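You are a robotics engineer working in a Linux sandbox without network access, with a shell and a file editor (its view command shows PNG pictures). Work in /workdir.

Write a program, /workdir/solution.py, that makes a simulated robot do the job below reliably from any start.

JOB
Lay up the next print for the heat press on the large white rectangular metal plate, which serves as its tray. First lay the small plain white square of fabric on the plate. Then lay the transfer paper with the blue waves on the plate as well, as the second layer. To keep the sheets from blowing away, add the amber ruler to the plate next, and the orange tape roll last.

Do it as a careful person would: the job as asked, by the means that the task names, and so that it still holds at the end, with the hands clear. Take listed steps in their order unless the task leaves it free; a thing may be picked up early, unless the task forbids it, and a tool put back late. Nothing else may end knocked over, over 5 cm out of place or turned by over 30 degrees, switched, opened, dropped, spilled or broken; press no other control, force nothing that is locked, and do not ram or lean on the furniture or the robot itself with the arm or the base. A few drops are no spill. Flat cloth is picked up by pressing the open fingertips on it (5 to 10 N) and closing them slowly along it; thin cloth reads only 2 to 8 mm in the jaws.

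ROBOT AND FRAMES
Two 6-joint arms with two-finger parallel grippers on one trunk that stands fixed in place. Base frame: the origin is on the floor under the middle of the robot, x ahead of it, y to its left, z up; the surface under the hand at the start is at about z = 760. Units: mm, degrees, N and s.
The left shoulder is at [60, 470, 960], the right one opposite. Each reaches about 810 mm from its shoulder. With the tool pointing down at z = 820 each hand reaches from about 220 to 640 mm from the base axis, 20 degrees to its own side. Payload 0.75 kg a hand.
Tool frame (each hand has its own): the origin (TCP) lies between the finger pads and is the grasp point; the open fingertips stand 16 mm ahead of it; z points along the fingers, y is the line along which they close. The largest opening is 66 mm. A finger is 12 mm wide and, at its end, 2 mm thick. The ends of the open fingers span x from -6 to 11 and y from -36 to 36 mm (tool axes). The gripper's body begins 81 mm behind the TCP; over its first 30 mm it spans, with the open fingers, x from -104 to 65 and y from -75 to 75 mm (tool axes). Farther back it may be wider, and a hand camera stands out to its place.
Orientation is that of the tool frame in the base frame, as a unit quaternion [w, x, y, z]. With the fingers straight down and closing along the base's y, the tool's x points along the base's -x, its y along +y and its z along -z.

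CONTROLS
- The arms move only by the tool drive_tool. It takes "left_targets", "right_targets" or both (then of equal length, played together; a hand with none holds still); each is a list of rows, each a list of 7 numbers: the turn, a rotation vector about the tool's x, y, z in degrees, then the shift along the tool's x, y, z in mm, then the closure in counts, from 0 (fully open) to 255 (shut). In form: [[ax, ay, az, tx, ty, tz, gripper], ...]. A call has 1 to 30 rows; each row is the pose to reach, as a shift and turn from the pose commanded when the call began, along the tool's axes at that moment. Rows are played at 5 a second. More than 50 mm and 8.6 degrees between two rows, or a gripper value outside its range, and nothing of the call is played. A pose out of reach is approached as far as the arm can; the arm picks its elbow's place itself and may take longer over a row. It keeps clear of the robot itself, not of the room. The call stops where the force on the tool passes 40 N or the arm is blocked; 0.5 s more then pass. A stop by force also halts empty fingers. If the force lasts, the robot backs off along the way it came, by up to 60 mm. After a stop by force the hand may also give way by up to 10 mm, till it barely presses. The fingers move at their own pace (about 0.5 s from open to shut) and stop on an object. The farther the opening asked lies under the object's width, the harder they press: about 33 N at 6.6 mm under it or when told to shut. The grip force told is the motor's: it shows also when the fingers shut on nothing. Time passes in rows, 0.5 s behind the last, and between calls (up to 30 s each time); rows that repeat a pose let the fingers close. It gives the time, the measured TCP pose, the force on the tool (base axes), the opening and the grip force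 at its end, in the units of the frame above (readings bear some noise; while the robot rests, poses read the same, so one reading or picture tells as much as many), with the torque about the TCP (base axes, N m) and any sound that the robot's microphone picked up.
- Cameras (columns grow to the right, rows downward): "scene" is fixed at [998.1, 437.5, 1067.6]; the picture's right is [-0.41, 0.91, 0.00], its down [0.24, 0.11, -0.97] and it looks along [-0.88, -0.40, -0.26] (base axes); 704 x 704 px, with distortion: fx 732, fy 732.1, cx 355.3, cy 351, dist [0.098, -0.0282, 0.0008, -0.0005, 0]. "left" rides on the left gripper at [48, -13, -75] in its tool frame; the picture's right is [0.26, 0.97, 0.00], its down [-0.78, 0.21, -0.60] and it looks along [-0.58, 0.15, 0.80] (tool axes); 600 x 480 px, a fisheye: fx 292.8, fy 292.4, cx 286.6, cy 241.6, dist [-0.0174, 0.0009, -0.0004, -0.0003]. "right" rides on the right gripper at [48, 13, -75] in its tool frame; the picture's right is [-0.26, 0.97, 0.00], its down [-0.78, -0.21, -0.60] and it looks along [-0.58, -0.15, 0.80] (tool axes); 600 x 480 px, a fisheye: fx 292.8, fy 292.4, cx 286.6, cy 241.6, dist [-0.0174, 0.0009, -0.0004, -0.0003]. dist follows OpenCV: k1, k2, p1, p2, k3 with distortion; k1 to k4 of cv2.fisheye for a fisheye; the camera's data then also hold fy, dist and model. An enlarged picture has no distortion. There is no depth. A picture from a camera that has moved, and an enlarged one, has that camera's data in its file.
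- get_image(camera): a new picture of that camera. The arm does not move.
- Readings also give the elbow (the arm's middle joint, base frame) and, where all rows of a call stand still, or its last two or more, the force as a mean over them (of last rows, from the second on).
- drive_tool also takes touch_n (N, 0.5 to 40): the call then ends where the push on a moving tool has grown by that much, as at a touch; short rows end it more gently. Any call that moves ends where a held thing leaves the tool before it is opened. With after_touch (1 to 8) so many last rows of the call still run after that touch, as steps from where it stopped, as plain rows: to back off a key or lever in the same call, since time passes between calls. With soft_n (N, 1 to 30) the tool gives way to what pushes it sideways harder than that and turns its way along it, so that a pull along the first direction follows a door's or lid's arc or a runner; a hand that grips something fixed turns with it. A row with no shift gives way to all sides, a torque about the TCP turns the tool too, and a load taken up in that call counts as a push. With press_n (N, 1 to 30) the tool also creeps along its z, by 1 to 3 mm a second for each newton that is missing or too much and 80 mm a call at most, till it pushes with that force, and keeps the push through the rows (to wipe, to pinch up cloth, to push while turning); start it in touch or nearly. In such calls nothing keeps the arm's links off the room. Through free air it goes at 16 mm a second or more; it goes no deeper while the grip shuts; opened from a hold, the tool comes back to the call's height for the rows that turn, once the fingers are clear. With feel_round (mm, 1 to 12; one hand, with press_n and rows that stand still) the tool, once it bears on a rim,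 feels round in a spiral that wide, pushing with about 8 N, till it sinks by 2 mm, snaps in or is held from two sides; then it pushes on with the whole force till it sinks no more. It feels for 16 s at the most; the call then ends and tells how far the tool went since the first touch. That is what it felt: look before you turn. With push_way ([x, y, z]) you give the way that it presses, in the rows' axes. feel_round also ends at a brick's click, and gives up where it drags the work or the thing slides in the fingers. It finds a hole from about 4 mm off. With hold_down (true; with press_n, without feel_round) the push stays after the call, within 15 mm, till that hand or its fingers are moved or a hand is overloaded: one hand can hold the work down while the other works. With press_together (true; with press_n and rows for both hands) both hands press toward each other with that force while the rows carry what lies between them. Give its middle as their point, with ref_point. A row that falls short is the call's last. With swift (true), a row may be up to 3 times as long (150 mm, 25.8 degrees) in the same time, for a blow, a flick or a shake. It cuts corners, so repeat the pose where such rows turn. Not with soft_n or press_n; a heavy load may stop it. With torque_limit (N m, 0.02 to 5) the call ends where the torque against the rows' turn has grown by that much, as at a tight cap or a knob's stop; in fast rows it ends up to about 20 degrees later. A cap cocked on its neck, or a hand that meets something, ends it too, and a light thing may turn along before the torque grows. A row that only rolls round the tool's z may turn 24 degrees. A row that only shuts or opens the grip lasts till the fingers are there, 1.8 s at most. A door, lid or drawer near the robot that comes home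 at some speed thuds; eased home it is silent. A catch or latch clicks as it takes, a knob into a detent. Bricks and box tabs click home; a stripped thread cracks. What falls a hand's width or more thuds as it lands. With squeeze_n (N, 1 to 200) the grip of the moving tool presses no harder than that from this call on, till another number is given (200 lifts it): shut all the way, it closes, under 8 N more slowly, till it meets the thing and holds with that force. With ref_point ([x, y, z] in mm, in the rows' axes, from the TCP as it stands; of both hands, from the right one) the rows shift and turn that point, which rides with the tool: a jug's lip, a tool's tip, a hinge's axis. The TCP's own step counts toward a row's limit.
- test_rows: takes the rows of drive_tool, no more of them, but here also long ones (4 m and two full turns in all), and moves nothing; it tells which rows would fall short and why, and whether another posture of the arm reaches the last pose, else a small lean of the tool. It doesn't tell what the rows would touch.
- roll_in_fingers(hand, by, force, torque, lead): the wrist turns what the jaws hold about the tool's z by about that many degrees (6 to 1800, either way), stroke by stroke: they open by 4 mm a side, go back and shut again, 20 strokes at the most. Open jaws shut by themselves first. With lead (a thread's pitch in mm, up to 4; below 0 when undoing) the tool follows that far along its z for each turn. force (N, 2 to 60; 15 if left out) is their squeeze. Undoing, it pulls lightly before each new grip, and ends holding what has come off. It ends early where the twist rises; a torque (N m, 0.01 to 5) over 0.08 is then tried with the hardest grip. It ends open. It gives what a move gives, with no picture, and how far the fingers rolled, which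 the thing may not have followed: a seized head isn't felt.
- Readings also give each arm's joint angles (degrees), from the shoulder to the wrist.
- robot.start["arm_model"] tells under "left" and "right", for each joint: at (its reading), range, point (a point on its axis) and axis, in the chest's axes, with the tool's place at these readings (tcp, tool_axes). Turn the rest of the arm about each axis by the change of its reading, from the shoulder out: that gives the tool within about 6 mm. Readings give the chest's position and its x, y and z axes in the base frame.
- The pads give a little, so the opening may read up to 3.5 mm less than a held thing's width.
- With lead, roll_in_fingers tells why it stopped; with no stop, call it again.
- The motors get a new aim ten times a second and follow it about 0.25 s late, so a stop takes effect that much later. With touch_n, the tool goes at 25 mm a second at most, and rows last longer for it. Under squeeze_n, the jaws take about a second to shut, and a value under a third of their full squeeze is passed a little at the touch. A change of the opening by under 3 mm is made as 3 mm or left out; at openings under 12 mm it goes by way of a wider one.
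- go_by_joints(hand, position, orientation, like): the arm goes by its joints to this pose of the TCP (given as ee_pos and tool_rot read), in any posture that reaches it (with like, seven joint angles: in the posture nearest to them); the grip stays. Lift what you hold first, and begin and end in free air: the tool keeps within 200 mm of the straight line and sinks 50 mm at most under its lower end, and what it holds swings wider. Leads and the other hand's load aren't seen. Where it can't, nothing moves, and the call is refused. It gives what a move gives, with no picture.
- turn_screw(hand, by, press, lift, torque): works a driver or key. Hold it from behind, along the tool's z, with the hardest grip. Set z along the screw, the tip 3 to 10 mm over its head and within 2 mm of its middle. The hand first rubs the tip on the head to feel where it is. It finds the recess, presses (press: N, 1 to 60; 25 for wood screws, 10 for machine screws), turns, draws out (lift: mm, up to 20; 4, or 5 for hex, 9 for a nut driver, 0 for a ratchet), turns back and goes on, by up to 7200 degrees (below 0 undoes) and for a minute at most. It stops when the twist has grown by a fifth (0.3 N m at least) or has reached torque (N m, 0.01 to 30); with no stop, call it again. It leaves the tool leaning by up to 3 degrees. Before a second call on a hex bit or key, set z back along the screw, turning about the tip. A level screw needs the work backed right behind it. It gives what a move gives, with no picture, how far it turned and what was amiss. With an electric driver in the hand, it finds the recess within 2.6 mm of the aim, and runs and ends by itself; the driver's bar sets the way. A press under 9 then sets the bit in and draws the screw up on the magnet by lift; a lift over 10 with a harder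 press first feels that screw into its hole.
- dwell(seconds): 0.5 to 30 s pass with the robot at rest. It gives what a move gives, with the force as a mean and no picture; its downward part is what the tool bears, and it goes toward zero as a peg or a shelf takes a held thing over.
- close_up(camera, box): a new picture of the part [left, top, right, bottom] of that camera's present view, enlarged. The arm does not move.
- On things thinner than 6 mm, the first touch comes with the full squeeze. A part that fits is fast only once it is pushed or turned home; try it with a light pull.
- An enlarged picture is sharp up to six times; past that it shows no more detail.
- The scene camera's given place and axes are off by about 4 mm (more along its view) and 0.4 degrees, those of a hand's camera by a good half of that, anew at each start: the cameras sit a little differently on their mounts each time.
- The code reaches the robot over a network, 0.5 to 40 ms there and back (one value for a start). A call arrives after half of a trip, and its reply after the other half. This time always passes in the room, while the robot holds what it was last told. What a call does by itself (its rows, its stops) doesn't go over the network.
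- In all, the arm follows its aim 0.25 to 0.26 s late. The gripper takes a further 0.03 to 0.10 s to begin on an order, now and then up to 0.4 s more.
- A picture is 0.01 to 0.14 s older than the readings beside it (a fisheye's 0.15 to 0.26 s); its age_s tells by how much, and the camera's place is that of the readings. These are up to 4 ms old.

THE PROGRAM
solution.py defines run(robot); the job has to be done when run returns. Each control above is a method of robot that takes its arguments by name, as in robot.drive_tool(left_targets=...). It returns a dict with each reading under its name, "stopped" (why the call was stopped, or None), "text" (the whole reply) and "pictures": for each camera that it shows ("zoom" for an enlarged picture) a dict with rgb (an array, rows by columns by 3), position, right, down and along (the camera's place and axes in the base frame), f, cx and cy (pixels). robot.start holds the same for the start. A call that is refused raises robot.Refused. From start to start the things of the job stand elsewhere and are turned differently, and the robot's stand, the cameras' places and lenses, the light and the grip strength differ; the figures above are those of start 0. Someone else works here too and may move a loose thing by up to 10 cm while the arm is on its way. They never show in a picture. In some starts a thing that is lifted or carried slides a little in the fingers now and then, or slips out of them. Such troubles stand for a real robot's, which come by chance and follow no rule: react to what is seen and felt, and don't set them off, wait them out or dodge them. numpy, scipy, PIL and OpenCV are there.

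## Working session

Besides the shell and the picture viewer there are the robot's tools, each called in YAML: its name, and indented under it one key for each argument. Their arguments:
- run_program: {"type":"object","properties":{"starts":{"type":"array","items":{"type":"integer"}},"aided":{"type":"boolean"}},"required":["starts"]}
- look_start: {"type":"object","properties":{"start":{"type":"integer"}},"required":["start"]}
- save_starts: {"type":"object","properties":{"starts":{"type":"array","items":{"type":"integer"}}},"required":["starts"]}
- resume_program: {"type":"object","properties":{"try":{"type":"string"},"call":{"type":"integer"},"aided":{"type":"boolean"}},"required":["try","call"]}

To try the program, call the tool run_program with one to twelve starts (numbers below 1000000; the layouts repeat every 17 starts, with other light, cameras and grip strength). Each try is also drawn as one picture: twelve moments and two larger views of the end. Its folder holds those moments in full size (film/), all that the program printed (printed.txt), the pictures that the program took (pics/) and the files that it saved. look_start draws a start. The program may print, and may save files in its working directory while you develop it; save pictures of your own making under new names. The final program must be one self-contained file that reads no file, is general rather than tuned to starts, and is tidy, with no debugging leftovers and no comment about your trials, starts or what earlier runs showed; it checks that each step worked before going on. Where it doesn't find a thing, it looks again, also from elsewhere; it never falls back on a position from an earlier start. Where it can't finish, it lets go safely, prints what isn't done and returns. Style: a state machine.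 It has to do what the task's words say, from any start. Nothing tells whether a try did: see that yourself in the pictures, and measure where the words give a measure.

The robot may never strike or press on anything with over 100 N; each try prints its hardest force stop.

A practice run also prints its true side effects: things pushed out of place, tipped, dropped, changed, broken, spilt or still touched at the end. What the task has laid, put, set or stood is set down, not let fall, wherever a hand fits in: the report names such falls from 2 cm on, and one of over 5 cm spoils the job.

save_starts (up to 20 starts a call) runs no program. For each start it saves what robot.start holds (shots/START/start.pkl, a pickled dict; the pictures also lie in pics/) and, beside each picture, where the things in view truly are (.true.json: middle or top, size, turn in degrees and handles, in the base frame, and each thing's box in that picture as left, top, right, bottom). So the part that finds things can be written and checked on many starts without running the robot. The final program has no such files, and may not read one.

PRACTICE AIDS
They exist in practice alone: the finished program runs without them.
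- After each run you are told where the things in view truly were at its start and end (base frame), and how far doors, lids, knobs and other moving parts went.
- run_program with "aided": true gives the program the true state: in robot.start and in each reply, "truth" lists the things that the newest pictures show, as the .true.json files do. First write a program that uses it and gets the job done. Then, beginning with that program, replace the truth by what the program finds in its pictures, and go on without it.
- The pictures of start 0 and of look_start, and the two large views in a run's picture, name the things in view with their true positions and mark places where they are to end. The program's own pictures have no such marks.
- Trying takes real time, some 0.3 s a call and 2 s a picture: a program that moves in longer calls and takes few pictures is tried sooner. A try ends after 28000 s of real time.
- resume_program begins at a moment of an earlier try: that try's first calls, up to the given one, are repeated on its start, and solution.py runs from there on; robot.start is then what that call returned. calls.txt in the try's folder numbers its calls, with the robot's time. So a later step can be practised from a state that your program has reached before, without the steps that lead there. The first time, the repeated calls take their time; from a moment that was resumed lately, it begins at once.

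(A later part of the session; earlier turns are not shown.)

View /workdir/dev/m.png

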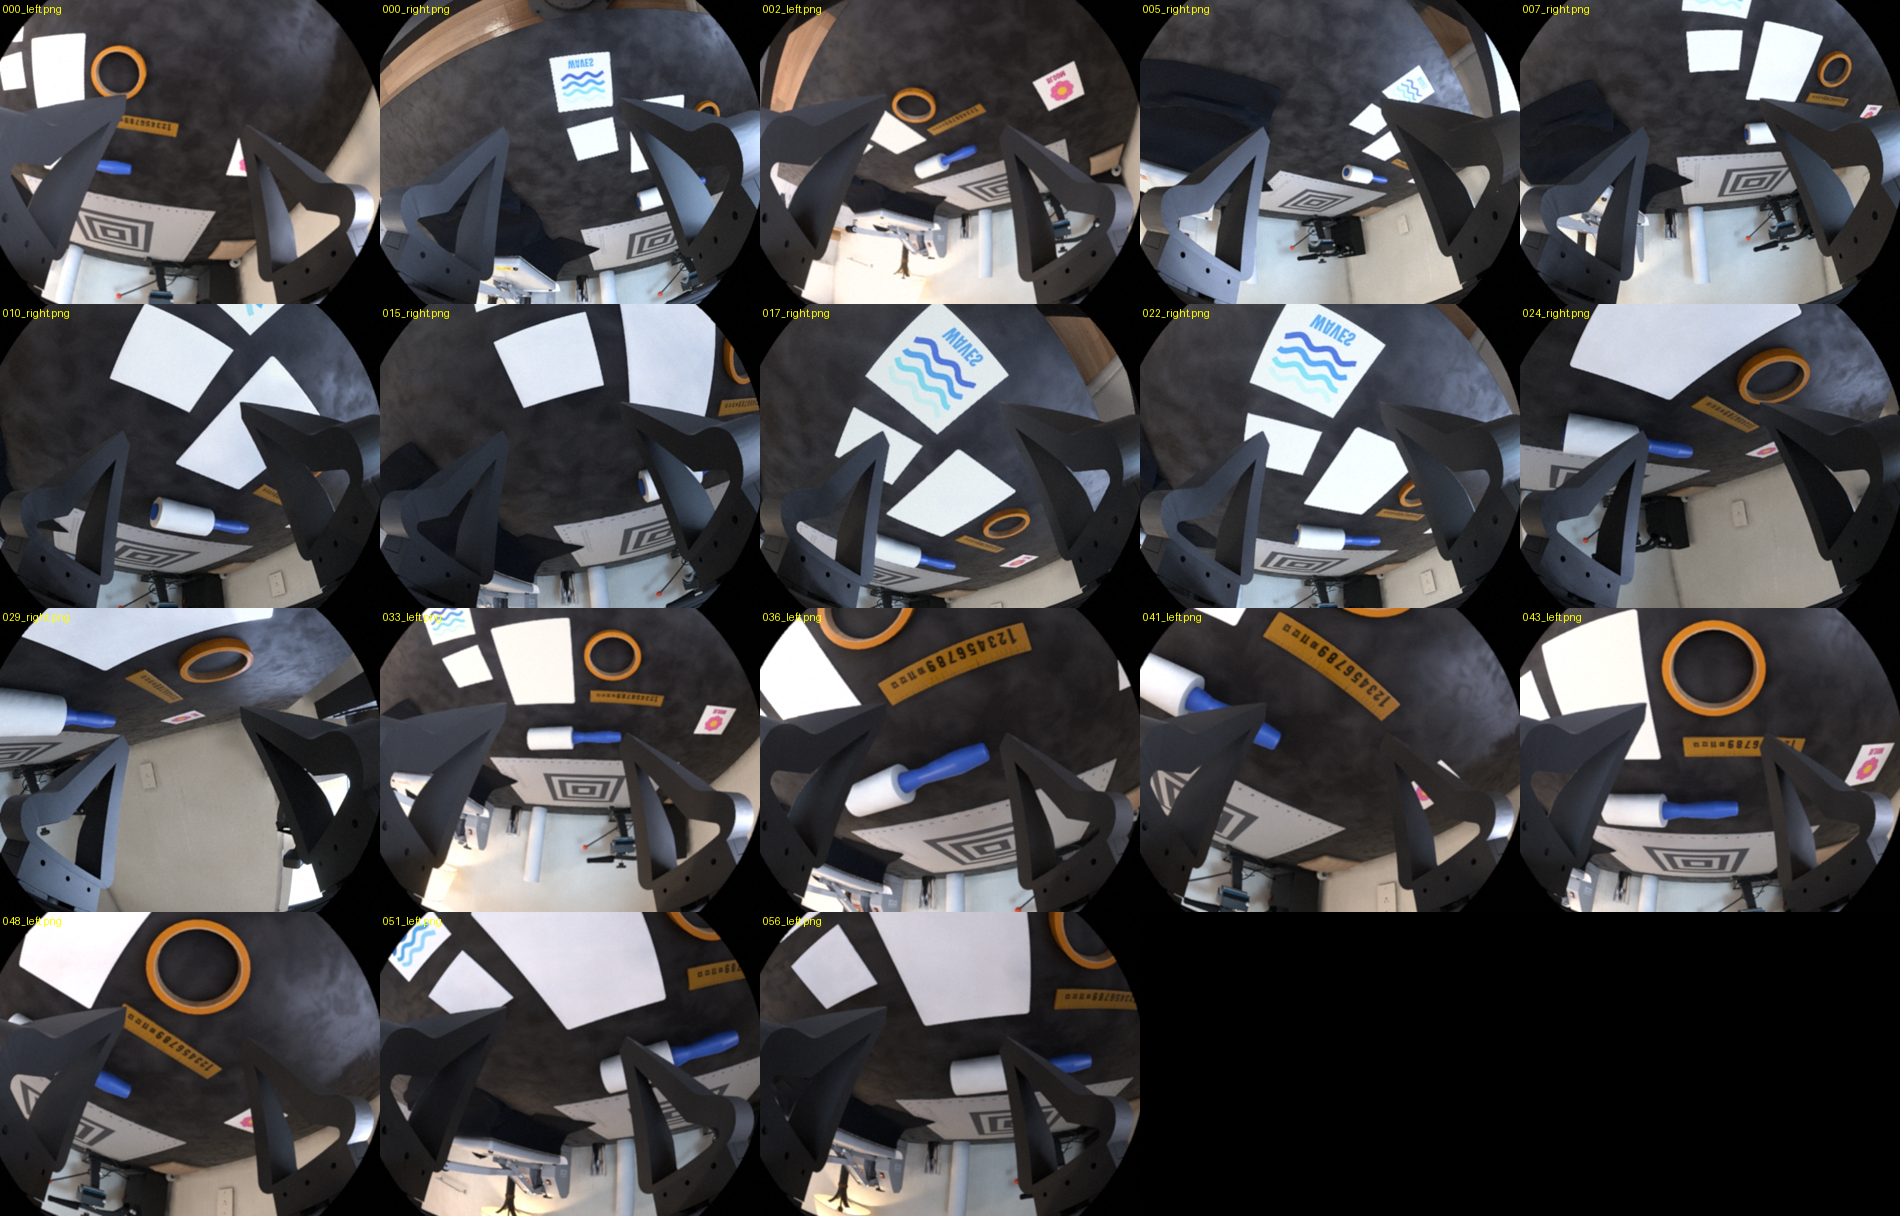

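```bash
cd /workdir; ls; ls src dev runs | head -120; cat src/10_base.py; cat src/30_arm.py
```

```text
dev
pics
runs
shots
solution.py
src
start0
dev:
an1.py
an2.py
an3.py
cams.py
e1.py
e2.py
e3.py
e4.py
e5.py
e6.py
fit0.py
geo.py
hands_left.png
hands_right.png
m.png
mont.py
scenes0.png
scenes1.png
scenes2.png
summ.py
tops.png
tops.py
xlib.py
zm.py

runs:
002_start2
003_start4
004_start0
005_start0
005_start17
006_start0
006_start17
006_start34
006_start51
007_start0
007_start102
007_start119
007_start17
007_start34
007_start51
007_start68
007_start85
008_start15
008_start2
008_start3
008_start9

src:
10_base.py
30_arm.py
import math
from dataclasses import dataclass, replace

import cv2
import numpy as np
from scipy.ndimage import map_coordinates
from scipy.optimize import least_squares

TABLE_Z = 760.0
TIP = 16.0                      # fingertips ahead of the TCP
FULL_OPEN = 66.0
UP = np.array([0.0, 0.0, 1.0])


# ---------------------------------------------------------------- geometry

def turn(rotvec_deg):
    return cv2.Rodrigues(np.radians(np.asarray(rotvec_deg, float)))[0]


def rotvec(matrix):
    return np.degrees(cv2.Rodrigues(np.ascontiguousarray(matrix))[0].ravel())


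def from_quaternion(quaternion):
    w, x, y, z = np.asarray(quaternion, float) / np.linalg.norm(quaternion)
    return np.array([[1 - 2 * (y * y + z * z), 2 * (x * y - w * z), 2 * (x * z + w * y)],
                     [2 * (x * y + w * z), 1 - 2 * (x * x + z * z), 2 * (y * z - w * x)],
                     [2 * (x * z - w * y), 2 * (y * z + w * x), 1 - 2 * (x * x + y * y)]])


def nearest_rotation(matrix):
    u, _, v = np.linalg.svd(matrix)
    return u @ v


def heading(degrees):
    return np.array([math.cos(math.radians(degrees)), math.sin(math.radians(degrees))])


def bearing(vector):
    return math.degrees(math.atan2(vector[1], vector[0]))


def wrap(degrees, period=360.0):
    return (degrees + period / 2) % period - period / 2


def spin(points, degrees):
    c, s = heading(degrees)
    return np.asarray(points, float) @ np.array([[c, s], [-s, c]])


@dataclass(frozen=True)
class Pose:
    """Where the fingertips are, and how the hand stands over them.

    With all angles zero the fingers point down and close along the base's y.
    `yaw` turns the hand about the vertical, `lean` tips the fingers forward
    about their closing line, and `roll` raises the finger on the tool's +y side.
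    """
    x: float
    y: float
    height: float               # of the fingertips' lowest corner over the table
    yaw: float
    lean: float = 0.0
    roll: float = 0.0

    @property
    def xy(self):
        return np.array([self.x, self.y])

    @property
    def axes(self):
        return (turn([0, 0, self.yaw]) @ turn([self.roll, 0, 0]) @ turn([0, -self.lean, 0])
                @ np.diag([-1.0, 1.0, -1.0]))

    @property
    def tcp(self):
        corner = 6.0 * abs(math.sin(math.radians(self.lean)))
        return np.array([self.x, self.y, TABLE_Z + self.height + corner]) - TIP * self.axes[:, 2]

    @staticmethod
    def of(tcp, axes):
        yaw = bearing(axes[:, 1]) - 90.0
        roll = math.degrees(math.asin(axes[2, 1]))
        local = turn([-roll, 0, 0]) @ turn([0, 0, -yaw]) @ axes
        lean = math.degrees(math.atan2(-local[2, 0], -local[0, 0]))
        tip = tcp + TIP * axes[:, 2]
        corner = 6.0 * abs(math.sin(math.radians(lean)))
        return Pose(tip[0], tip[1], tip[2] - TABLE_Z - corner, yaw, lean, roll)

    def at(self, height):
        return replace(self, height=height)

    def shifted(self, shift):
        return replace(self, x=self.x + shift[0], y=self.y + shift[1])


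# ---------------------------------------------------------------- arms

class Arm:
    """One arm: its kinematics, its learnt joint offsets and closed-loop moves."""

    JOINTS = [0, 1, 3, 4, 5, 6]
    PLAY = np.array([0.10, 0.85, 0.25, 0.08, 0.15, 0.15])   # lag of a joint behind its aim, degrees
    REACH = 585.0                                           # shoulder to wrist

    def __init__(self, robot, side):
        self.robot, self.side = robot, side
        self.reading = robot.start
        model = robot.start["arm_model"][side]
        chest = np.array(robot.start["chest position"], float)
        axis = np.array(model["axis"], float)[self.JOINTS]
        self.axis = axis / np.linalg.norm(axis, axis=1)[:, None]
        self.point = np.array(model["point"], float)[self.JOINTS] + chest
        self.rest = np.array(model["at"], float)[self.JOINTS]
        self.rest_tcp = np.array(model["tcp"], float) + chest
        self.rest_axes = nearest_rotation(np.array(model["tool_axes"], float).T)
        self.shoulder = self.point[1]
        self.hand_length = np.linalg.norm(self.rest_tcp - self.point[4])
        self.offsets = np.zeros(6)                          # true joint angles less their readings
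        self.doubt = np.diag(np.array([0.4, 0.8, 1.2, 1.8, 1.8, 1.0]) ** 2)
        self.trim = np.zeros(3)                             # tilt and height that the offsets leave over
        self.slack = np.zeros(6)                            # the side of its play each joint is on
        self.opening = FULL_OPEN

    # -- kinematics

    def forward(self, angles):
        """The TCP, the tool's axes, and their shift and turn per degree of each joint."""
        rotation, shift = np.eye(3), np.zeros(3)
        axes, points = [], []
        for axis, point, angle in zip(self.axis, self.point, angles - self.rest):
            axes.append(rotation @ axis)
            points.append(rotation @ point + shift)
            step = turn(axis * angle)
            shift = shift + rotation @ (point - step @ point)
            rotation = rotation @ step
        tcp = rotation @ self.rest_tcp + shift
        axes = np.array(axes)
        jacobian = np.vstack([np.radians(np.cross(axes, tcp - np.array(points))).T, axes.T])
        return tcp, rotation @ self.rest_axes, jacobian

    def inverse(self, tcp, axes, angles):
        for _ in range(8):
            now, now_axes, jacobian = self.forward(angles)
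            miss = np.r_[tcp - now, rotvec(axes @ now_axes.T)]
            if np.abs(miss).max() < 0.02:
                break
            step = np.linalg.solve(jacobian.T @ jacobian + 1e-3 * np.eye(6), jacobian.T @ miss)
            angles = angles + step / max(1.0, np.abs(step).max() / 15.0)
        return angles

    def wrist(self, pose):
        return pose.tcp - self.hand_length * pose.axes[:, 2]

    def stretch(self, pose):
        return np.linalg.norm(self.wrist(pose) - self.shoulder)

    def twist(self, pose):
        return wrap(pose.yaw - bearing(self.wrist(pose) - self.shoulder))

    def reaches(self, pose):
        span = np.linalg.norm((self.wrist(pose) - self.shoulder)[:2])
        return span > 200.0 and self.stretch(pose) <= self.REACH and abs(self.twist(pose)) < 150.0

    def between(self, start, end, share):
        """The pose part of the way along a move; the wrist runs straight, so it stays in reach."""
        def mix(a, b):
            return a + share * (b - a)
        wrist = mix(self.wrist(start), self.wrist(end))
        yaw = bearing(wrist - self.shoulder) + mix(self.twist(start), self.twist(end))
        pose = Pose(0.0, 0.0, mix(start.height, end.height), yaw,
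                    mix(start.lean, end.lean), mix(start.roll, end.roll))
        return pose.shifted(wrist - self.wrist(pose))

    # -- readings

    def read(self, name):
        return self.reading[f"{self.side}_{name}"]

    @property
    def angles(self):
        return np.array(self.read("joint angles"), float)[self.JOINTS]

    @property
    def width(self):
        return self.read("width")

    def as_read(self):
        return np.array(self.read("ee_pos"), float), from_quaternion(self.read("tool_rot"))

    def tool(self):
        """The best estimate of the true TCP and tool axes."""
        tcp, axes = self.as_read()
        error = self.forward(self.angles)[2] @ self.offsets + np.r_[0.0, 0.0, self.trim, 0.0]
        return tcp + error[:3], turn(error[3:]) @ axes

    @property
    def pose(self):
        return Pose.of(*self.tool())

    # -- moves

    def drive(self, rows, **options):
        before = self.angles
        rows = [[float(value) for value in row] for row in rows]
        self.reading = self.robot.drive_tool(**{f"{self.side}_targets": rows}, **options)
        return self.angles - before

    @staticmethod
    def counts(opening):
        return 255.0 * min(max(1.0 - opening / FULL_OPEN, 0.0), 1.0)

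    def follow(self, poses, settle=2, **options):
        """Play a row for each pose, with every joint's play taken up. Returns why it stopped."""
        tcp, axes = self.tool()
        angles = self.angles
        model_tcp, model_axes, _ = self.forward(angles)
        origin, origin_axes, _ = self.forward(angles + self.PLAY * self.slack)
        slack, rows = self.slack, []
        for pose in poses:
            goal = self.inverse(model_tcp + pose.tcp - tcp, pose.axes @ axes.T @ model_axes, angles)
            step = goal - angles
            slack = slack + (np.sign(step) - slack) * np.clip(np.abs(step) / 0.15 - 0.3, 0.0, 1.0)
            angles = goal
            aim, aim_axes, _ = self.forward(angles + self.PLAY * slack)
            row = np.r_[rotvec(origin_axes.T @ aim_axes), origin_axes.T @ (aim - origin),
                        self.counts(self.opening)]
            last = rows[-1] if rows else np.r_[np.zeros(6), row[6]]
            parts = math.ceil(max(np.linalg.norm((row - last)[:3]) / 8.0,
                                  np.linalg.norm((row - last)[3:6]) / 48.0, 0.1))
            rows += [last + (row - last) * k / parts for k in range(1, parts + 1)]
        complete = len(rows) + settle <= 30
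        self.drive((rows + [rows[-1]] * settle)[:30], **options)
        self.slack = slack if complete and not self.reading["stopped"] else np.zeros(6)
        return self.reading["stopped"]

    def move(self, goal, pace=30.0, within=None, **options):
        """Go to a pose at `pace` mm a row; with `within` (mm, degrees), correct till it is that near."""
        corrections = 3 if within else 0
        for _ in range(8):
            start = self.pose
            sweep = max(abs(self.twist(goal) - self.twist(start)), abs(wrap(goal.yaw - start.yaw)))
            rows = max(np.linalg.norm(goal.tcp - start.tcp) / pace,
                       math.hypot(sweep, goal.lean - start.lean) / min(6.5, pace / 3.0))
            count = math.ceil(rows + 1.0)
            shares = [k / count for k in range(1, min(count, 22) + 1)]
            stopped = self.follow([self.between(start, goal, share) for share in shares], **options)
            if stopped:
                return stopped
            if shares[-1] < 1.0:
                continue
            if not corrections or self.near(goal, *within):
                break
            corrections -= 1
        return None

    def near(self, goal, distance, angle):
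        pose = self.pose
        return (np.linalg.norm(pose.xy - goal.xy) <= distance and abs(pose.height - goal.height) <= 1.5 * distance
                and abs(pose.roll - goal.roll) <= angle and abs(wrap(pose.yaw - goal.yaw)) <= 4 * angle)
```

```bash
cd /workdir; cat dev/geo.py; cat dev/fit0.py; cat dev/summ.py; python dev/summ.py; nproc; free -g
```

```text
import numpy as np, cv2
from scipy.spatial.transform import Rotation as Rot
def cam_axes(p):
    R=np.array([p['right'],p['down'],p['along']],float).T
    u,_,v=np.linalg.svd(R); return u@v
def project(p,P,R=None,t=None):
    R=cam_axes(p) if R is None else R; t=np.asarray(p['position'],float) if t is None else t
    q=(np.asarray(P,float)-t)@R
    d=p.get('dist'); fy=p.get('fy',p['f'])
    if p.get('model')=='fisheye':
        r=np.hypot(q[...,0],q[...,1]); th=np.arctan2(r,q[...,2]); t2=th*th
        s=th*(1+t2*(d[0]+t2*(d[1]+t2*(d[2]+t2*d[3]))))/np.maximum(r,1e-9)
        x,y=q[...,0]*s,q[...,1]*s; ok=th<1.2
    else:
        z=np.maximum(q[...,2],1e-6); x,y=q[...,0]/z,q[...,1]/z; r2=x*x+y*y; ok=(q[...,2]>0)&(r2<1.2)
        if d is not None:
            k=1+r2*(d[0]+r2*(d[1]+r2*d[4]))
            x,y=x*k+2*d[2]*x*y+d[3]*(r2+2*x*x), y*k+d[2]*(r2+2*y*y)+2*d[3]*x*y
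    return np.stack([p['f']*x+p['cx'],fy*y+p['cy']],-1),ok
def top(p,x0=150,x1=800,y0=-300,y1=650,res=1.0,R=None,t=None,z=760.5):
    xs=np.arange(x1,x0,-res); ys=np.arange(y1,y0,-res)
    X,Y=np.meshgrid(xs,ys,indexing='ij')
    uv,ok=project(p,np.stack([X,Y,np.full_like(X,z)],-1),R,t)
    uv[~ok]=-10
    return cv2.remap(p['rgb'],uv[...,0].astype('f'),uv[...,1].astype('f'),cv2.INTER_LINEAR)
def outline(t):
    if 'own_corners' in t: return np.array(t['own_corners'],float)
    if 'size' in t:
        a=np.radians(t['yaw']); c,s=np.cos(a),np.sin(a); w,h,_=t['size']
        if 'tape' in t['name']:
            k=np.linspace(0,2*np.pi,24,endpoint=False); return np.c_[t['centre'][0]+46*np.cos(k),t['centre'][1]+46*np.sin(k),np.full(24,t['foot_top_z'][1])]
        L=np.array([[-w,-h],[w,-h],[w,h],[-w,h]])/2
        return np.c_[L@np.array([[c,s],[-s,c]])+t['centre'][:2],np.full(4,t['foot_top_z'][1])]
from scipy.optimize import least_squares
from scipy.ndimage import map_coordinates
def rect_pts(x,y,yaw,w,h,z,step=4,trim=5):
    P=[];N=[]
    for (nx,ny,L,D) in [(1,0,h,w),(-1,0,h,w),(0,1,w,h),(0,-1,w,h)]:
        s=np.arange(-L/2+trim,L/2-trim+.01,step)
        P.append(np.c_[nx*D/2+abs(ny)*s,ny*D/2+abs(nx)*s]); N.append(np.tile([nx,ny],(len(s),1)))
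    P=np.vstack(P);N=np.vstack(N); c,s=np.cos(yaw),np.sin(yaw); M=np.array([[c,s],[-s,c]])
    return np.c_[P@M+[x,y],np.full(len(P),z)],np.c_[N@M,np.zeros(len(P))]
def finger_mask(p,tp,tR,width):
    m=np.zeros(p['rgb'].shape[:2],np.uint8)
    for sg in (-1,1):
        g=width/2
        pts=[(x,sg*(g+y),z) for x,y,z in [(-8,-1.5,18),(8,-1.5,18),(-8,4,18),(8,4,18),(-16,-1.5,-35),(18,-1.5,-35),(-16,26,-35),(18,26,-35),(-22,-1.5,-85),(22,-1.5,-85),(-22,30,-85),(22,30,-85)]]
        pts=np.array(pts,float); k=np.linspace(0,1,8)[:,None,None,None]
        pts=(pts[None,:,None]*k+pts[None,None]*(1-k)).reshape(-1,3)
        uv,_=project(p,pts@tR.T+tp)
        cv2.fillConvexPoly(m,cv2.convexHull(np.round(uv).astype(np.int32)),1)
    return m
def truth_rects(truth,names):
    out=[]
    for n in names:
        t=truth[n]
        if 'own_corners' in t:
            c=np.array(t['own_corners']); e=c[1]-c[0]+c[2]-c[3]; w,h=(90,80) if 'fabric' in n else (100,100)
            out.append([*c.mean(0)[:2],np.arctan2(e[1],e[0]),w,h,761.3 if 'fabric' in n else 760.5])
        else: out.append([*t['centre'][:2],np.radians(t['yaw']),*t['size'][:2],t['foot_top_z'][1]])
    return out
def fit_view(p,rep,h,rects,dbg=None):
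    q=rep[h+'_tool_rot']; tR=Rot.from_quat([*q[1:],q[0]]).as_matrix(); tp=np.array(rep[h+'_ee_pos'])
    g=p['rgb'].astype('f')[...,0]; g=cv2.GaussianBlur(g,(0,0),.7)
    fm=finger_mask(p,tp,tR,rep[h+'_width']); Hh,Ww=g.shape
    R0=cam_axes(p); t0=np.asarray(p['position'],float)
    def cam(v):
        D=Rot.from_rotvec(np.radians([v[0],v[1],v[2]])).as_matrix(); return D@R0,tp+D@(t0-tp)+v[3:6]
    n=len(rects); v=np.zeros(7+3*n)
    def model(v):
        PN=[rect_pts(r[0]+v[7+3*i],r[1]+v[8+3*i],r[2]+np.radians(v[9+3*i]),*r[3:]) for i,r in enumerate(rects)]
        return np.vstack([a for a,b in PN]),np.vstack([b for a,b in PN])
    for rng in (28,20,12,6,3):
        R,t=cam(v); P,N=model(v); uv,ok=project(p,P,R,t); T=np.cross(N,[0,0,1.])
        tu=project(p,P+T,R,t)[0]-uv; nu=np.c_[tu[:,1],-tu[:,0]]; nu/=np.linalg.norm(nu,axis=1)[:,None]
        nu*=np.sign(((project(p,P+N,R,t)[0]-uv)*nu).sum(1))[:,None]
        s=np.arange(-rng-2,rng+2.01,.5); S=uv[:,None]+s[None,:,None]*nu[:,None]
        prof=map_coordinates(g,[S[...,1],S[...,0]],order=1,cval=np.nan)
        hid=map_coordinates(fm,[S[...,1],S[...,0]],order=0,cval=1)>0
        hid|=np.hypot(S[...,0]-p['cx'],S[...,1]-p['cy'])>315
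        d=prof[:,:-4]-prof[:,4:]; d[hid[:,:-4]|hid[:,4:]]=0; d=np.nan_to_num(d); ss=s[2:-2]
        k=np.clip((d*np.exp(-.5*(ss/rng)**2)).argmax(1),3,len(ss)-4); i=np.arange(len(k))
        w=np.maximum(d[i[:,None],k[:,None]+np.arange(-3,4)],0)**2; off=(w*ss[k[:,None]+np.arange(-3,4)]).sum(1)/(w.sum(1)+1e-9)
        good=ok&(d[i,k]>25)&~hid[:,len(s)//2]; E=uv+off[:,None]*nu
        if good.sum()<10: return None
        def res(v):
            R,t=cam(v); u=project(p,model(v)[0][good],R,t)[0]; r=((E[good]-u)*nu[good]).sum(1)-v[6]
            c=rng/8; r=np.sign(r)*np.sqrt(c*c*np.log1p((r/c)**2))/.4
            return np.r_[r,v[:3]/5,v[3:6]/10,(v[6]-.3)/.2,v[7:]/.5]
        v=least_squares(res,v).x
    R,t=cam(v); r=((E[good]-project(p,model(v)[0][good],R,t)[0])*nu[good]).sum(1)-v[6]
    D=Rot.from_rotvec(np.radians(v[:3])).as_matrix()
    if dbg is not None:
        im=p['rgb'].copy(); im[fm>0,0]//=2; im[fm>0,1]+=20
        for e in E[good]: cv2.circle(im,(int(round(e[0])),int(round(e[1]))),1,(255,0,0),-1)
        dbg.append(im)
    return dict(v=v,n=good.sum(),rms=np.median(abs(r)),R=D@tR,p=tp+v[3:6])
import json,pickle,numpy as np,sys
for s in range(17):
    d=pickle.load(open(f'shots/{s}/start.pkl','rb'))
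    th={}
    for c in ['scene','left','right']:
        for t in json.load(open(f'shots/{s}/pics/000_{c}.true.json'))['things']:
            th.setdefault(t['name'],t).setdefault('cams',[]).append(c[0])
    print('== start',s,'L',d['left_ee_pos'],'R',d['right_ee_pos'],'scene',d['pictures']['scene']['position'],d['pictures']['scene']['along'], d['chest position'], d['chest axes'][0])
    for n,t in sorted(th.items()):
        if 'corners' in t:
            c=np.array(t['own_corners']); e=c[1]-c[0]; e2=c[2]-c[1]
            print('   ',n,t['centre'],'sz %.0f %.0f'%(np.linalg.norm(e),np.linalg.norm(e2)),'yaw %.0f'%np.degrees(np.arctan2(e[1],e[0])),t['cams'])
        else: print('   ',n,t['centre'],t.get('size'),t.get('yaw'),t['cams'])
== start 0 L [449.1, 398.8, 961.2] R [349.4, -53.1, 974.4] scene [ 998.1  437.5 1067.6] [-0.8788 -0.4009 -0.2588] [0.0, 0.0, 960.1] [1.0, -0.0002, 0.0]
    amber ruler [454.0, 289.0, 761.0] [150.0, 28.0, 3.0] 92.0 ['s', 'l', 'r']
    blank fabric patch [440.0, -140.0, 761.0] sz 90 80 yaw -86 ['s', 'l', 'r']
    blank photo plate [339.0, 118.0, 761.0] [127.0, 178.0, 1.0] 104.0 ['s', 'l', 'r']
    flower transfer [570.0, 420.0, 760.0] sz 100 100 yaw -84 ['s', 'l', 'r']
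    heat tape roll [335.0, 309.0, 766.0] [92.0, 92.0, 12.0] -4.0 ['s', 'l', 'r']
    lint roller [523.0, 204.0, 786.0] [216.0, 29.0, 29.0] -86.0 ['s', 'l', 'r']
    sticky roll [526.0, 150.0, 786.0] None None ['s', 'l', 'r']
    wave transfer [320.0, -140.0, 760.0] sz 100 99 yaw -95 ['s', 'l', 'r']
== start 1 L [444.3, 350.6, 966.8] R [289.7, -11.2, 1043.6] scene [1115.2   75.9 1057.9] [-0.953   0.1965 -0.2307] [0.1, 0.0, 960.0] [1.0, -0.0002, 0.0]
    amber ruler [435.0, 509.0, 761.0] [150.0, 28.0, 3.0] -166.0 ['s', 'l', 'r']
    blank fabric patch [490.0, -40.0, 761.0] sz 90 80 yaw -86 ['s', 'l', 'r']
    blank photo plate [401.0, 129.0, 761.0] [127.0, 178.0, 1.0] 114.0 ['s', 'l', 'r']
    flower transfer [620.0, 520.0, 760.0] sz 100 100 yaw -84 ['s', 'l', 'r']
    heat tape roll [356.0, 376.0, 766.0] [92.0, 92.0, 12.0] -86.0 ['s', 'l', 'r']
    lint roller [573.0, 322.0, 786.0] [216.0, 29.0, 29.0] -86.0 ['s', 'l', 'r']
    sticky roll [576.0, 268.0, 786.0] None None ['s', 'l', 'r']
    wave transfer [370.0, -40.0, 760.0] sz 100 99 yaw -95 ['s', 'l', 'r']
== start 2 L [453.4, 284.5, 982.7] R [333.8, -118.3, 999.0] scene [1042.2 -293.1 1068.3] [-0.8191  0.5066 -0.2691] [-0.0, 0.0, 959.9] [1.0, -0.0002, 0.0]
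    amber ruler [582.0, 220.0, 761.0] [150.0, 28.0, 3.0] -90.0 ['s', 'l', 'r']
    blank fabric patch [490.0, -90.0, 761.0] sz 90 80 yaw -86 ['s', 'l', 'r']
    blank photo plate [512.0, 50.0, 761.0] [127.0, 178.0, 1.0] -90.0 ['s', 'l', 'r']
    flower transfer [620.0, 470.0, 760.0] sz 100 100 yaw -84 ['s', 'l', 'r']
    heat tape roll [489.0, 180.0, 766.0] [92.0, 92.0, 12.0] 37.0 ['s', 'l', 'r']
    lint roller [685.0, 110.0, 786.0] [216.0, 29.0, 29.0] -86.0 ['s', 'l', 'r']
    sticky roll [688.0, 56.0, 786.0] None None ['s', 'l', 'r']
    wave transfer [370.0, -90.0, 760.0] sz 100 99 yaw -95 ['s', 'l', 'r']
== start 3 L [359.1, 452.8, 962.8] R [287.1, 32.3, 912.9] scene [ 504.7 -520.4 1091.6] [-0.2715  0.9059 -0.3251] [0.1, 0.1, 960.2] [1.0, -0.0002, 0.0]
    amber ruler [438.0, 559.0, 761.0] [150.0, 28.0, 3.0] -124.0 ['s', 'l', 'r']
    blank fabric patch [490.0, -40.0, 761.0] sz 90 80 yaw -86 ['s', 'l', 'r']
    blank photo plate [346.0, 215.0, 761.0] [127.0, 178.0, 1.0] -11.0 ['s', 'l', 'r']
    flower transfer [620.0, 520.0, 760.0] sz 100 100 yaw -84 ['s', 'l', 'r']
    heat tape roll [332.0, 423.0, 766.0] [92.0, 92.0, 12.0] -46.0 ['s', 'l', 'r']
    lint roller [573.0, 329.0, 786.0] [216.0, 29.0, 29.0] -86.0 ['s', 'l', 'r']
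    sticky roll [576.0, 275.0, 786.0] None None ['s', 'l', 'r']
    wave transfer [370.0, -40.0, 760.0] sz 100 99 yaw -95 ['s', 'l', 'r']
== start 4 L [372.8, 188.6, 974.1] R [339.2, -101.9, 997.8] scene [ 936.9 -242.3 1140.8] [-0.8304  0.4063 -0.3812] [-0.1, -0.1, 960.1] [1.0, 0.0, 0.0]
    amber ruler [416.0, 234.0, 761.0] [150.0, 28.0, 3.0] -151.0 ['s', 'l', 'r']
    blank fabric patch [440.0, -140.0, 761.0] sz 90 80 yaw -86 ['s', 'l', 'r']
    blank photo plate [339.0, 19.0, 761.0] [127.0, 178.0, 1.0] 122.0 ['s', 'l', 'r']
    flower transfer [570.0, 420.0, 760.0] sz 100 100 yaw -84 ['s', 'l', 'r']
    heat tape roll [255.0, 268.0, 766.0] [92.0, 92.0, 12.0] 37.0 ['s', 'l', 'r']
    lint roller [523.0, 106.0, 786.0] [216.0, 29.0, 29.0] -86.0 ['s', 'l', 'r']
    sticky roll [526.0, 52.0, 786.0] None None ['s', 'l', 'r']
    wave transfer [320.0, -140.0, 760.0] sz 99 99 yaw -95 ['s', 'l', 'r']
== start 5 L [355.1, 297.2, 973.2] R [289.9, -8.0, 1043.1] scene [1074.2  -19.2 1104. ] [-0.8996  0.31   -0.3076] [0.1, 0.0, 960.1] [1.0, -0.0002, 0.0]
    amber ruler [440.0, 492.0, 761.0] [150.0, 28.0, 3.0] -42.0 ['s', 'l', 'r']
    blank fabric patch [490.0, -40.0, 761.0] sz 90 80 yaw -86 ['s', 'l', 'r']
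    blank photo plate [389.0, 114.0, 761.0] [127.0, 178.0, 1.0] 82.0 ['s', 'l', 'r']
    flower transfer [620.0, 520.0, 760.0] sz 100 100 yaw -84 ['s', 'l', 'r']
    heat tape roll [395.0, 283.0, 766.0] [92.0, 92.0, 12.0] -12.0 ['s', 'l', 'r']
    lint roller [573.0, 247.0, 786.0] [216.0, 29.0, 29.0] -86.0 ['s', 'l', 'r']
    sticky roll [576.0, 193.0, 786.0] None None ['s', 'l', 'r']
    wave transfer [370.0, -40.0, 760.0] sz 100 99 yaw -95 ['s', 'l', 'r']
== start 6 L [383.4, 359.2, 965.8] R [351.9, -28.7, 962.0] scene [ 993.6  336.5 1193.4] [-0.862  -0.2498 -0.4411] [0.1, 0.0, 960.1] [1.0, -0.0002, 0.0]
    amber ruler [498.0, 255.0, 761.0] [150.0, 28.0, 3.0] -80.0 ['s', 'l', 'r']
    blank fabric patch [490.0, -40.0, 761.0] sz 90 80 yaw -86 ['s', 'l', 'r']
    blank photo plate [367.0, 104.0, 761.0] [127.0, 178.0, 1.0] 72.0 ['s', 'l', 'r']
    flower transfer [620.0, 520.0, 760.0] sz 100 100 yaw -84 ['s', 'l', 'r']
    heat tape roll [351.0, 292.0, 766.0] [92.0, 92.0, 12.0] 173.0 ['s', 'l', 'r']
    lint roller [616.0, 160.0, 786.0] [216.0, 29.0, 29.0] -86.0 ['s', 'l', 'r']
    sticky roll [619.0, 106.0, 786.0] None None ['s', 'l', 'r']
    wave transfer [370.0, -40.0, 760.0] sz 100 99 yaw -95 ['s', 'l', 'r']
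== start 7 L [341.5, 361.6, 970.3] R [352.8, -17.4, 962.7] scene [1062.3  118.8 1157.9] [-0.9201  0.1265 -0.3706] [0.0, 0.1, 960.0] [1.0, 0.0, 0.0]
    amber ruler [437.0, 456.0, 761.0] [150.0, 28.0, 3.0] -33.0 ['s', 'l', 'r']
    blank fabric patch [440.0, -40.0, 761.0] sz 90 80 yaw -86 ['s', 'l', 'r']
    blank photo plate [385.0, 150.0, 761.0] [127.0, 178.0, 1.0] 74.0 ['s', 'l', 'r']
    flower transfer [570.0, 520.0, 760.0] sz 100 100 yaw -84 ['s', 'l', 'r']
    heat tape roll [254.0, 387.0, 766.0] [92.0, 92.0, 12.0] -177.0 ['s', 'l', 'r']
    lint roller [523.0, 225.0, 786.0] [216.0, 29.0, 29.0] -86.0 ['s', 'l', 'r']
    sticky roll [526.0, 171.0, 786.0] None None ['s', 'l', 'r']
    wave transfer [320.0, -40.0, 760.0] sz 99 99 yaw -95 ['s', 'l', 'r']
== start 8 L [445.4, 302.1, 1001.3] R [403.2, -109.1, 956.6] scene [ 141.1 -586.1 1073.3] [ 0.2984  0.914  -0.275 ] [0.2, -0.0, 960.0] [1.0, -0.0002, 0.0]
    amber ruler [501.0, 220.0, 761.0] [150.0, 28.0, 3.0] -90.0 ['s', 'l', 'r']
    blank fabric patch [440.0, -90.0, 761.0] sz 90 80 yaw -86 ['s', 'l', 'r']
    blank photo plate [431.0, 50.0, 761.0] [127.0, 178.0, 1.0] -90.0 ['s', 'l', 'r']
    flower transfer [570.0, 470.0, 760.0] sz 100 100 yaw -84 ['s', 'l', 'r']
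    heat tape roll [362.0, 201.0, 766.0] [92.0, 92.0, 12.0] 175.0 ['s', 'l', 'r']
    lint roller [604.0, 110.0, 786.0] [216.0, 29.0, 29.0] -86.0 ['s', 'l', 'r']
    sticky roll [607.0, 56.0, 786.0] None None ['s', 'l', 'r']
    wave transfer [320.0, -90.0, 760.0] sz 100 99 yaw -95 ['s', 'l', 'r']
== start 9 L [410.7, 283.7, 1029.0] R [404.8, -101.9, 943.9] scene [ 893.8 -772.  1165.1] [-0.5028  0.8173 -0.2813] [-0.0, -0.1, 960.1] [1.0, 0.0, 0.0]
    amber ruler [425.0, 323.0, 761.0] [150.0, 28.0, 3.0] 21.0 ['s', 'l', 'r']
    blank fabric patch [440.0, -90.0, 761.0] sz 90 80 yaw -86 ['s', 'l', 'r']
    blank photo plate [439.0, 51.0, 761.0] [127.0, 178.0, 1.0] 81.0 ['s', 'l', 'r']
    flower transfer [570.0, 470.0, 760.0] sz 100 100 yaw -84 ['s', 'l', 'r']
    heat tape roll [249.0, 213.0, 766.0] [92.0, 92.0, 12.0] 136.0 ['s', 'l', 'r']
    lint roller [586.0, 110.0, 786.0] [216.0, 29.0, 29.0] -86.0 ['s', 'l', 'r']
    sticky roll [589.0, 56.0, 786.0] None None ['s', 'l', 'r']
    wave transfer [320.0, -90.0, 760.0] sz 99 99 yaw -95 ['s', 'l', 'r']
== start 10 L [375.9, 183.4, 1009.1] R [387.3, -157.1, 967.0] scene [ 994.4 -242.7 1124.8] [-0.8339  0.4245 -0.3528] [0.0, 0.2, 960.0] [1.0, -0.0002, 0.0]
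    amber ruler [468.0, 295.0, 761.0] [150.0, 28.0, 3.0] -19.0 ['s', 'l', 'r']
    blank fabric patch [490.0, -90.0, 761.0] sz 90 80 yaw -86 ['s', 'l', 'r']
    blank photo plate [447.0, 50.0, 761.0] [127.0, 178.0, 1.0] -90.0 ['s', 'l', 'r']
    flower transfer [620.0, 470.0, 760.0] sz 100 100 yaw -84 ['s', 'l', 'r']
    heat tape roll [437.0, 181.0, 766.0] [92.0, 92.0, 12.0] -81.0 ['s', 'l', 'r']
    lint roller [620.0, 110.0, 786.0] [216.0, 29.0, 29.0] -86.0 ['s', 'l', 'r']
    sticky roll [623.0, 56.0, 786.0] None None ['s', 'l', 'r']
    wave transfer [370.0, -90.0, 760.0] sz 100 99 yaw -95 ['s', 'l', 'r']
== start 11 L [373.5, 188.5, 963.9] R [283.2, -62.6, 1023.0] scene [ 995.3  488.8 1069.3] [-0.839  -0.4753 -0.265 ] [0.1, -0.0, 960.0] [1.0, -0.0002, 0.0]
    amber ruler [442.0, 324.0, 761.0] [150.0, 28.0, 3.0] -143.0 ['s', 'l', 'r']
    blank fabric patch [440.0, -140.0, 761.0] sz 90 80 yaw -86 ['s', 'l', 'r']
    blank photo plate [426.0, 43.0, 761.0] [127.0, 178.0, 1.0] 89.0 ['s', 'l', 'r']
    flower transfer [570.0, 420.0, 760.0] sz 100 100 yaw -84 ['s', 'l', 'r']
    heat tape roll [287.0, 267.0, 766.0] [92.0, 92.0, 12.0] -113.0 ['s', 'l', 'r']
    lint roller [523.0, 153.0, 786.0] [216.0, 29.0, 29.0] -86.0 ['s', 'l', 'r']
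    sticky roll [526.0, 99.0, 786.0] None None ['s', 'l', 'r']
    wave transfer [320.0, -140.0, 760.0] sz 100 99 yaw -95 ['s', 'l', 'r']
== start 12 L [406.8, 214.6, 988.7] R [336.1, -111.6, 1027.7] scene [1077.4 -241.  1104.3] [-0.8395  0.4487 -0.3064] [0.1, -0.0, 960.0] [1.0, 0.0, 0.0]
    amber ruler [618.0, 220.0, 761.0] [150.0, 28.0, 3.0] -90.0 ['s', 'l', 'r']
    blank fabric patch [490.0, -90.0, 761.0] sz 90 80 yaw -86 ['s', 'l', 'r']
    blank photo plate [467.0, 55.0, 761.0] [127.0, 178.0, 1.0] -77.0 ['s', 'l', 'r']
    flower transfer [620.0, 470.0, 760.0] sz 100 100 yaw -84 ['s', 'l', 'r']
    heat tape roll [476.0, 234.0, 766.0] [92.0, 92.0, 12.0] -7.0 ['s', 'l', 'r']
    lint roller [721.0, 110.0, 786.0] [216.0, 29.0, 29.0] -86.0 ['s', 'l', 'r']
    sticky roll [724.0, 56.0, 786.0] None None ['s', 'l', 'r']
    wave transfer [370.0, -90.0, 760.0] sz 99 99 yaw -95 ['s', 'l', 'r']
== start 13 L [401.8, 441.9, 951.5] R [288.9, -19.5, 913.7] scene [ 868.4 -278.3 1134.2] [-0.6997  0.6061 -0.3784] [0.0, 0.1, 959.8] [1.0, -0.0002, 0.0]
    amber ruler [370.0, 464.0, 761.0] [150.0, 28.0, 3.0] 154.0 ['s', 'l', 'r']
    blank fabric patch [440.0, -40.0, 761.0] sz 90 80 yaw -86 ['s', 'l', 'r']
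    blank photo plate [383.0, 147.0, 761.0] [127.0, 178.0, 1.0] 76.0 ['s', 'l', 'r']
    flower transfer [570.0, 520.0, 760.0] sz 100 100 yaw -84 ['s', 'l', 'r']
    heat tape roll [287.0, 307.0, 766.0] [92.0, 92.0, 12.0] 104.0 ['s', 'l', 'r']
    lint roller [523.0, 232.0, 786.0] [216.0, 29.0, 29.0] -86.0 ['s', 'l', 'r']
    sticky roll [526.0, 178.0, 786.0] None None ['s', 'l', 'r']
    wave transfer [320.0, -40.0, 760.0] sz 100 99 yaw -95 ['s', 'l', 'r']
== start 14 L [378.2, 178.2, 963.3] R [325.3, -138.8, 1000.5] scene [1068.9  -28.8 1166.5] [-0.9004  0.1218 -0.4177] [-0.1, -0.0, 959.9] [1.0, 0.0, 0.0]
    amber ruler [544.0, 170.0, 761.0] [150.0, 28.0, 3.0] -90.0 ['s', 'l', 'r']
    blank fabric patch [440.0, -140.0, 761.0] sz 90 80 yaw -86 ['s', 'l', 'r']
    blank photo plate [474.0, 0.0, 761.0] [127.0, 178.0, 1.0] -90.0 ['s', 'l', 'r']
    flower transfer [570.0, 420.0, 760.0] sz 100 100 yaw -84 ['s', 'l', 'r']
    heat tape roll [440.0, 186.0, 766.0] [92.0, 92.0, 12.0] -70.0 ['s', 'l', 'r']
    lint roller [647.0, 60.0, 786.0] [216.0, 29.0, 29.0] -86.0 ['s', 'l', 'r']
    sticky roll [650.0, 6.0, 786.0] None None ['s', 'l', 'r']
    wave transfer [320.0, -140.0, 760.0] sz 99 99 yaw -95 ['s', 'l', 'r']
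== start 15 L [386.5, 159.5, 985.1] R [340.2, -98.4, 996.6] scene [ 796.3 -470.  1019.2] [-0.6324  0.7443 -0.2145] [-0.0, 0.0, 960.0] [1.0, -0.0002, 0.0]
    amber ruler [447.0, 232.0, 761.0] [150.0, 28.0, 3.0] -178.0 ['s', 'l', 'r']
    blank fabric patch [440.0, -140.0, 761.0] sz 90 80 yaw -86 ['s', 'l', 'r']
    blank photo plate [320.0, 19.0, 761.0] [127.0, 178.0, 1.0] 162.0 ['s', 'l', 'r']
    flower transfer [570.0, 420.0, 760.0] sz 100 100 yaw -84 ['s', 'l', 'r']
    heat tape roll [250.0, 270.0, 766.0] [92.0, 92.0, 12.0] -6.0 ['s', 'l', 'r']
    lint roller [523.0, 112.0, 786.0] [216.0, 29.0, 29.0] -86.0 ['s', 'l', 'r']
    sticky roll [526.0, 58.0, 786.0] None None ['s', 'l', 'r']
    wave transfer [320.0, -140.0, 760.0] sz 100 99 yaw -95 ['s', 'l', 'r']
== start 16 L [320.8, 150.8, 1031.8] R [396.1, -133.9, 975.1] scene [ 946.1  558.8 1046.2] [-0.7498 -0.6107 -0.2546] [-0.1, -0.1, 959.9] [1.0, -0.0002, 0.0]
    amber ruler [497.0, 295.0, 761.0] [150.0, 28.0, 3.0] -94.0 ['s', 'l', 'r']
    blank fabric patch [490.0, -140.0, 761.0] sz 90 80 yaw -86 ['s', 'l', 'r']
    blank photo plate [297.0, 29.0, 761.0] [127.0, 178.0, 1.0] 179.0 ['s', 'l', 'r']
    heat tape roll [371.0, 252.0, 766.0] [92.0, 92.0, 12.0] -114.0 ['s', 'l', 'r']
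    lint roller [573.0, 116.0, 786.0] [216.0, 29.0, 29.0] -86.0 ['s', 'l', 'r']
    sticky roll [576.0, 62.0, 786.0] None None ['s', 'l', 'r']
    wave transfer [370.0, -140.0, 760.0] sz 100 99 yaw -95 ['s', 'l', 'r']
2
               total        used        free      shared  buff/cache   available
Mem:               3           0           3           0           0           3
Swap:              0           0           0
```

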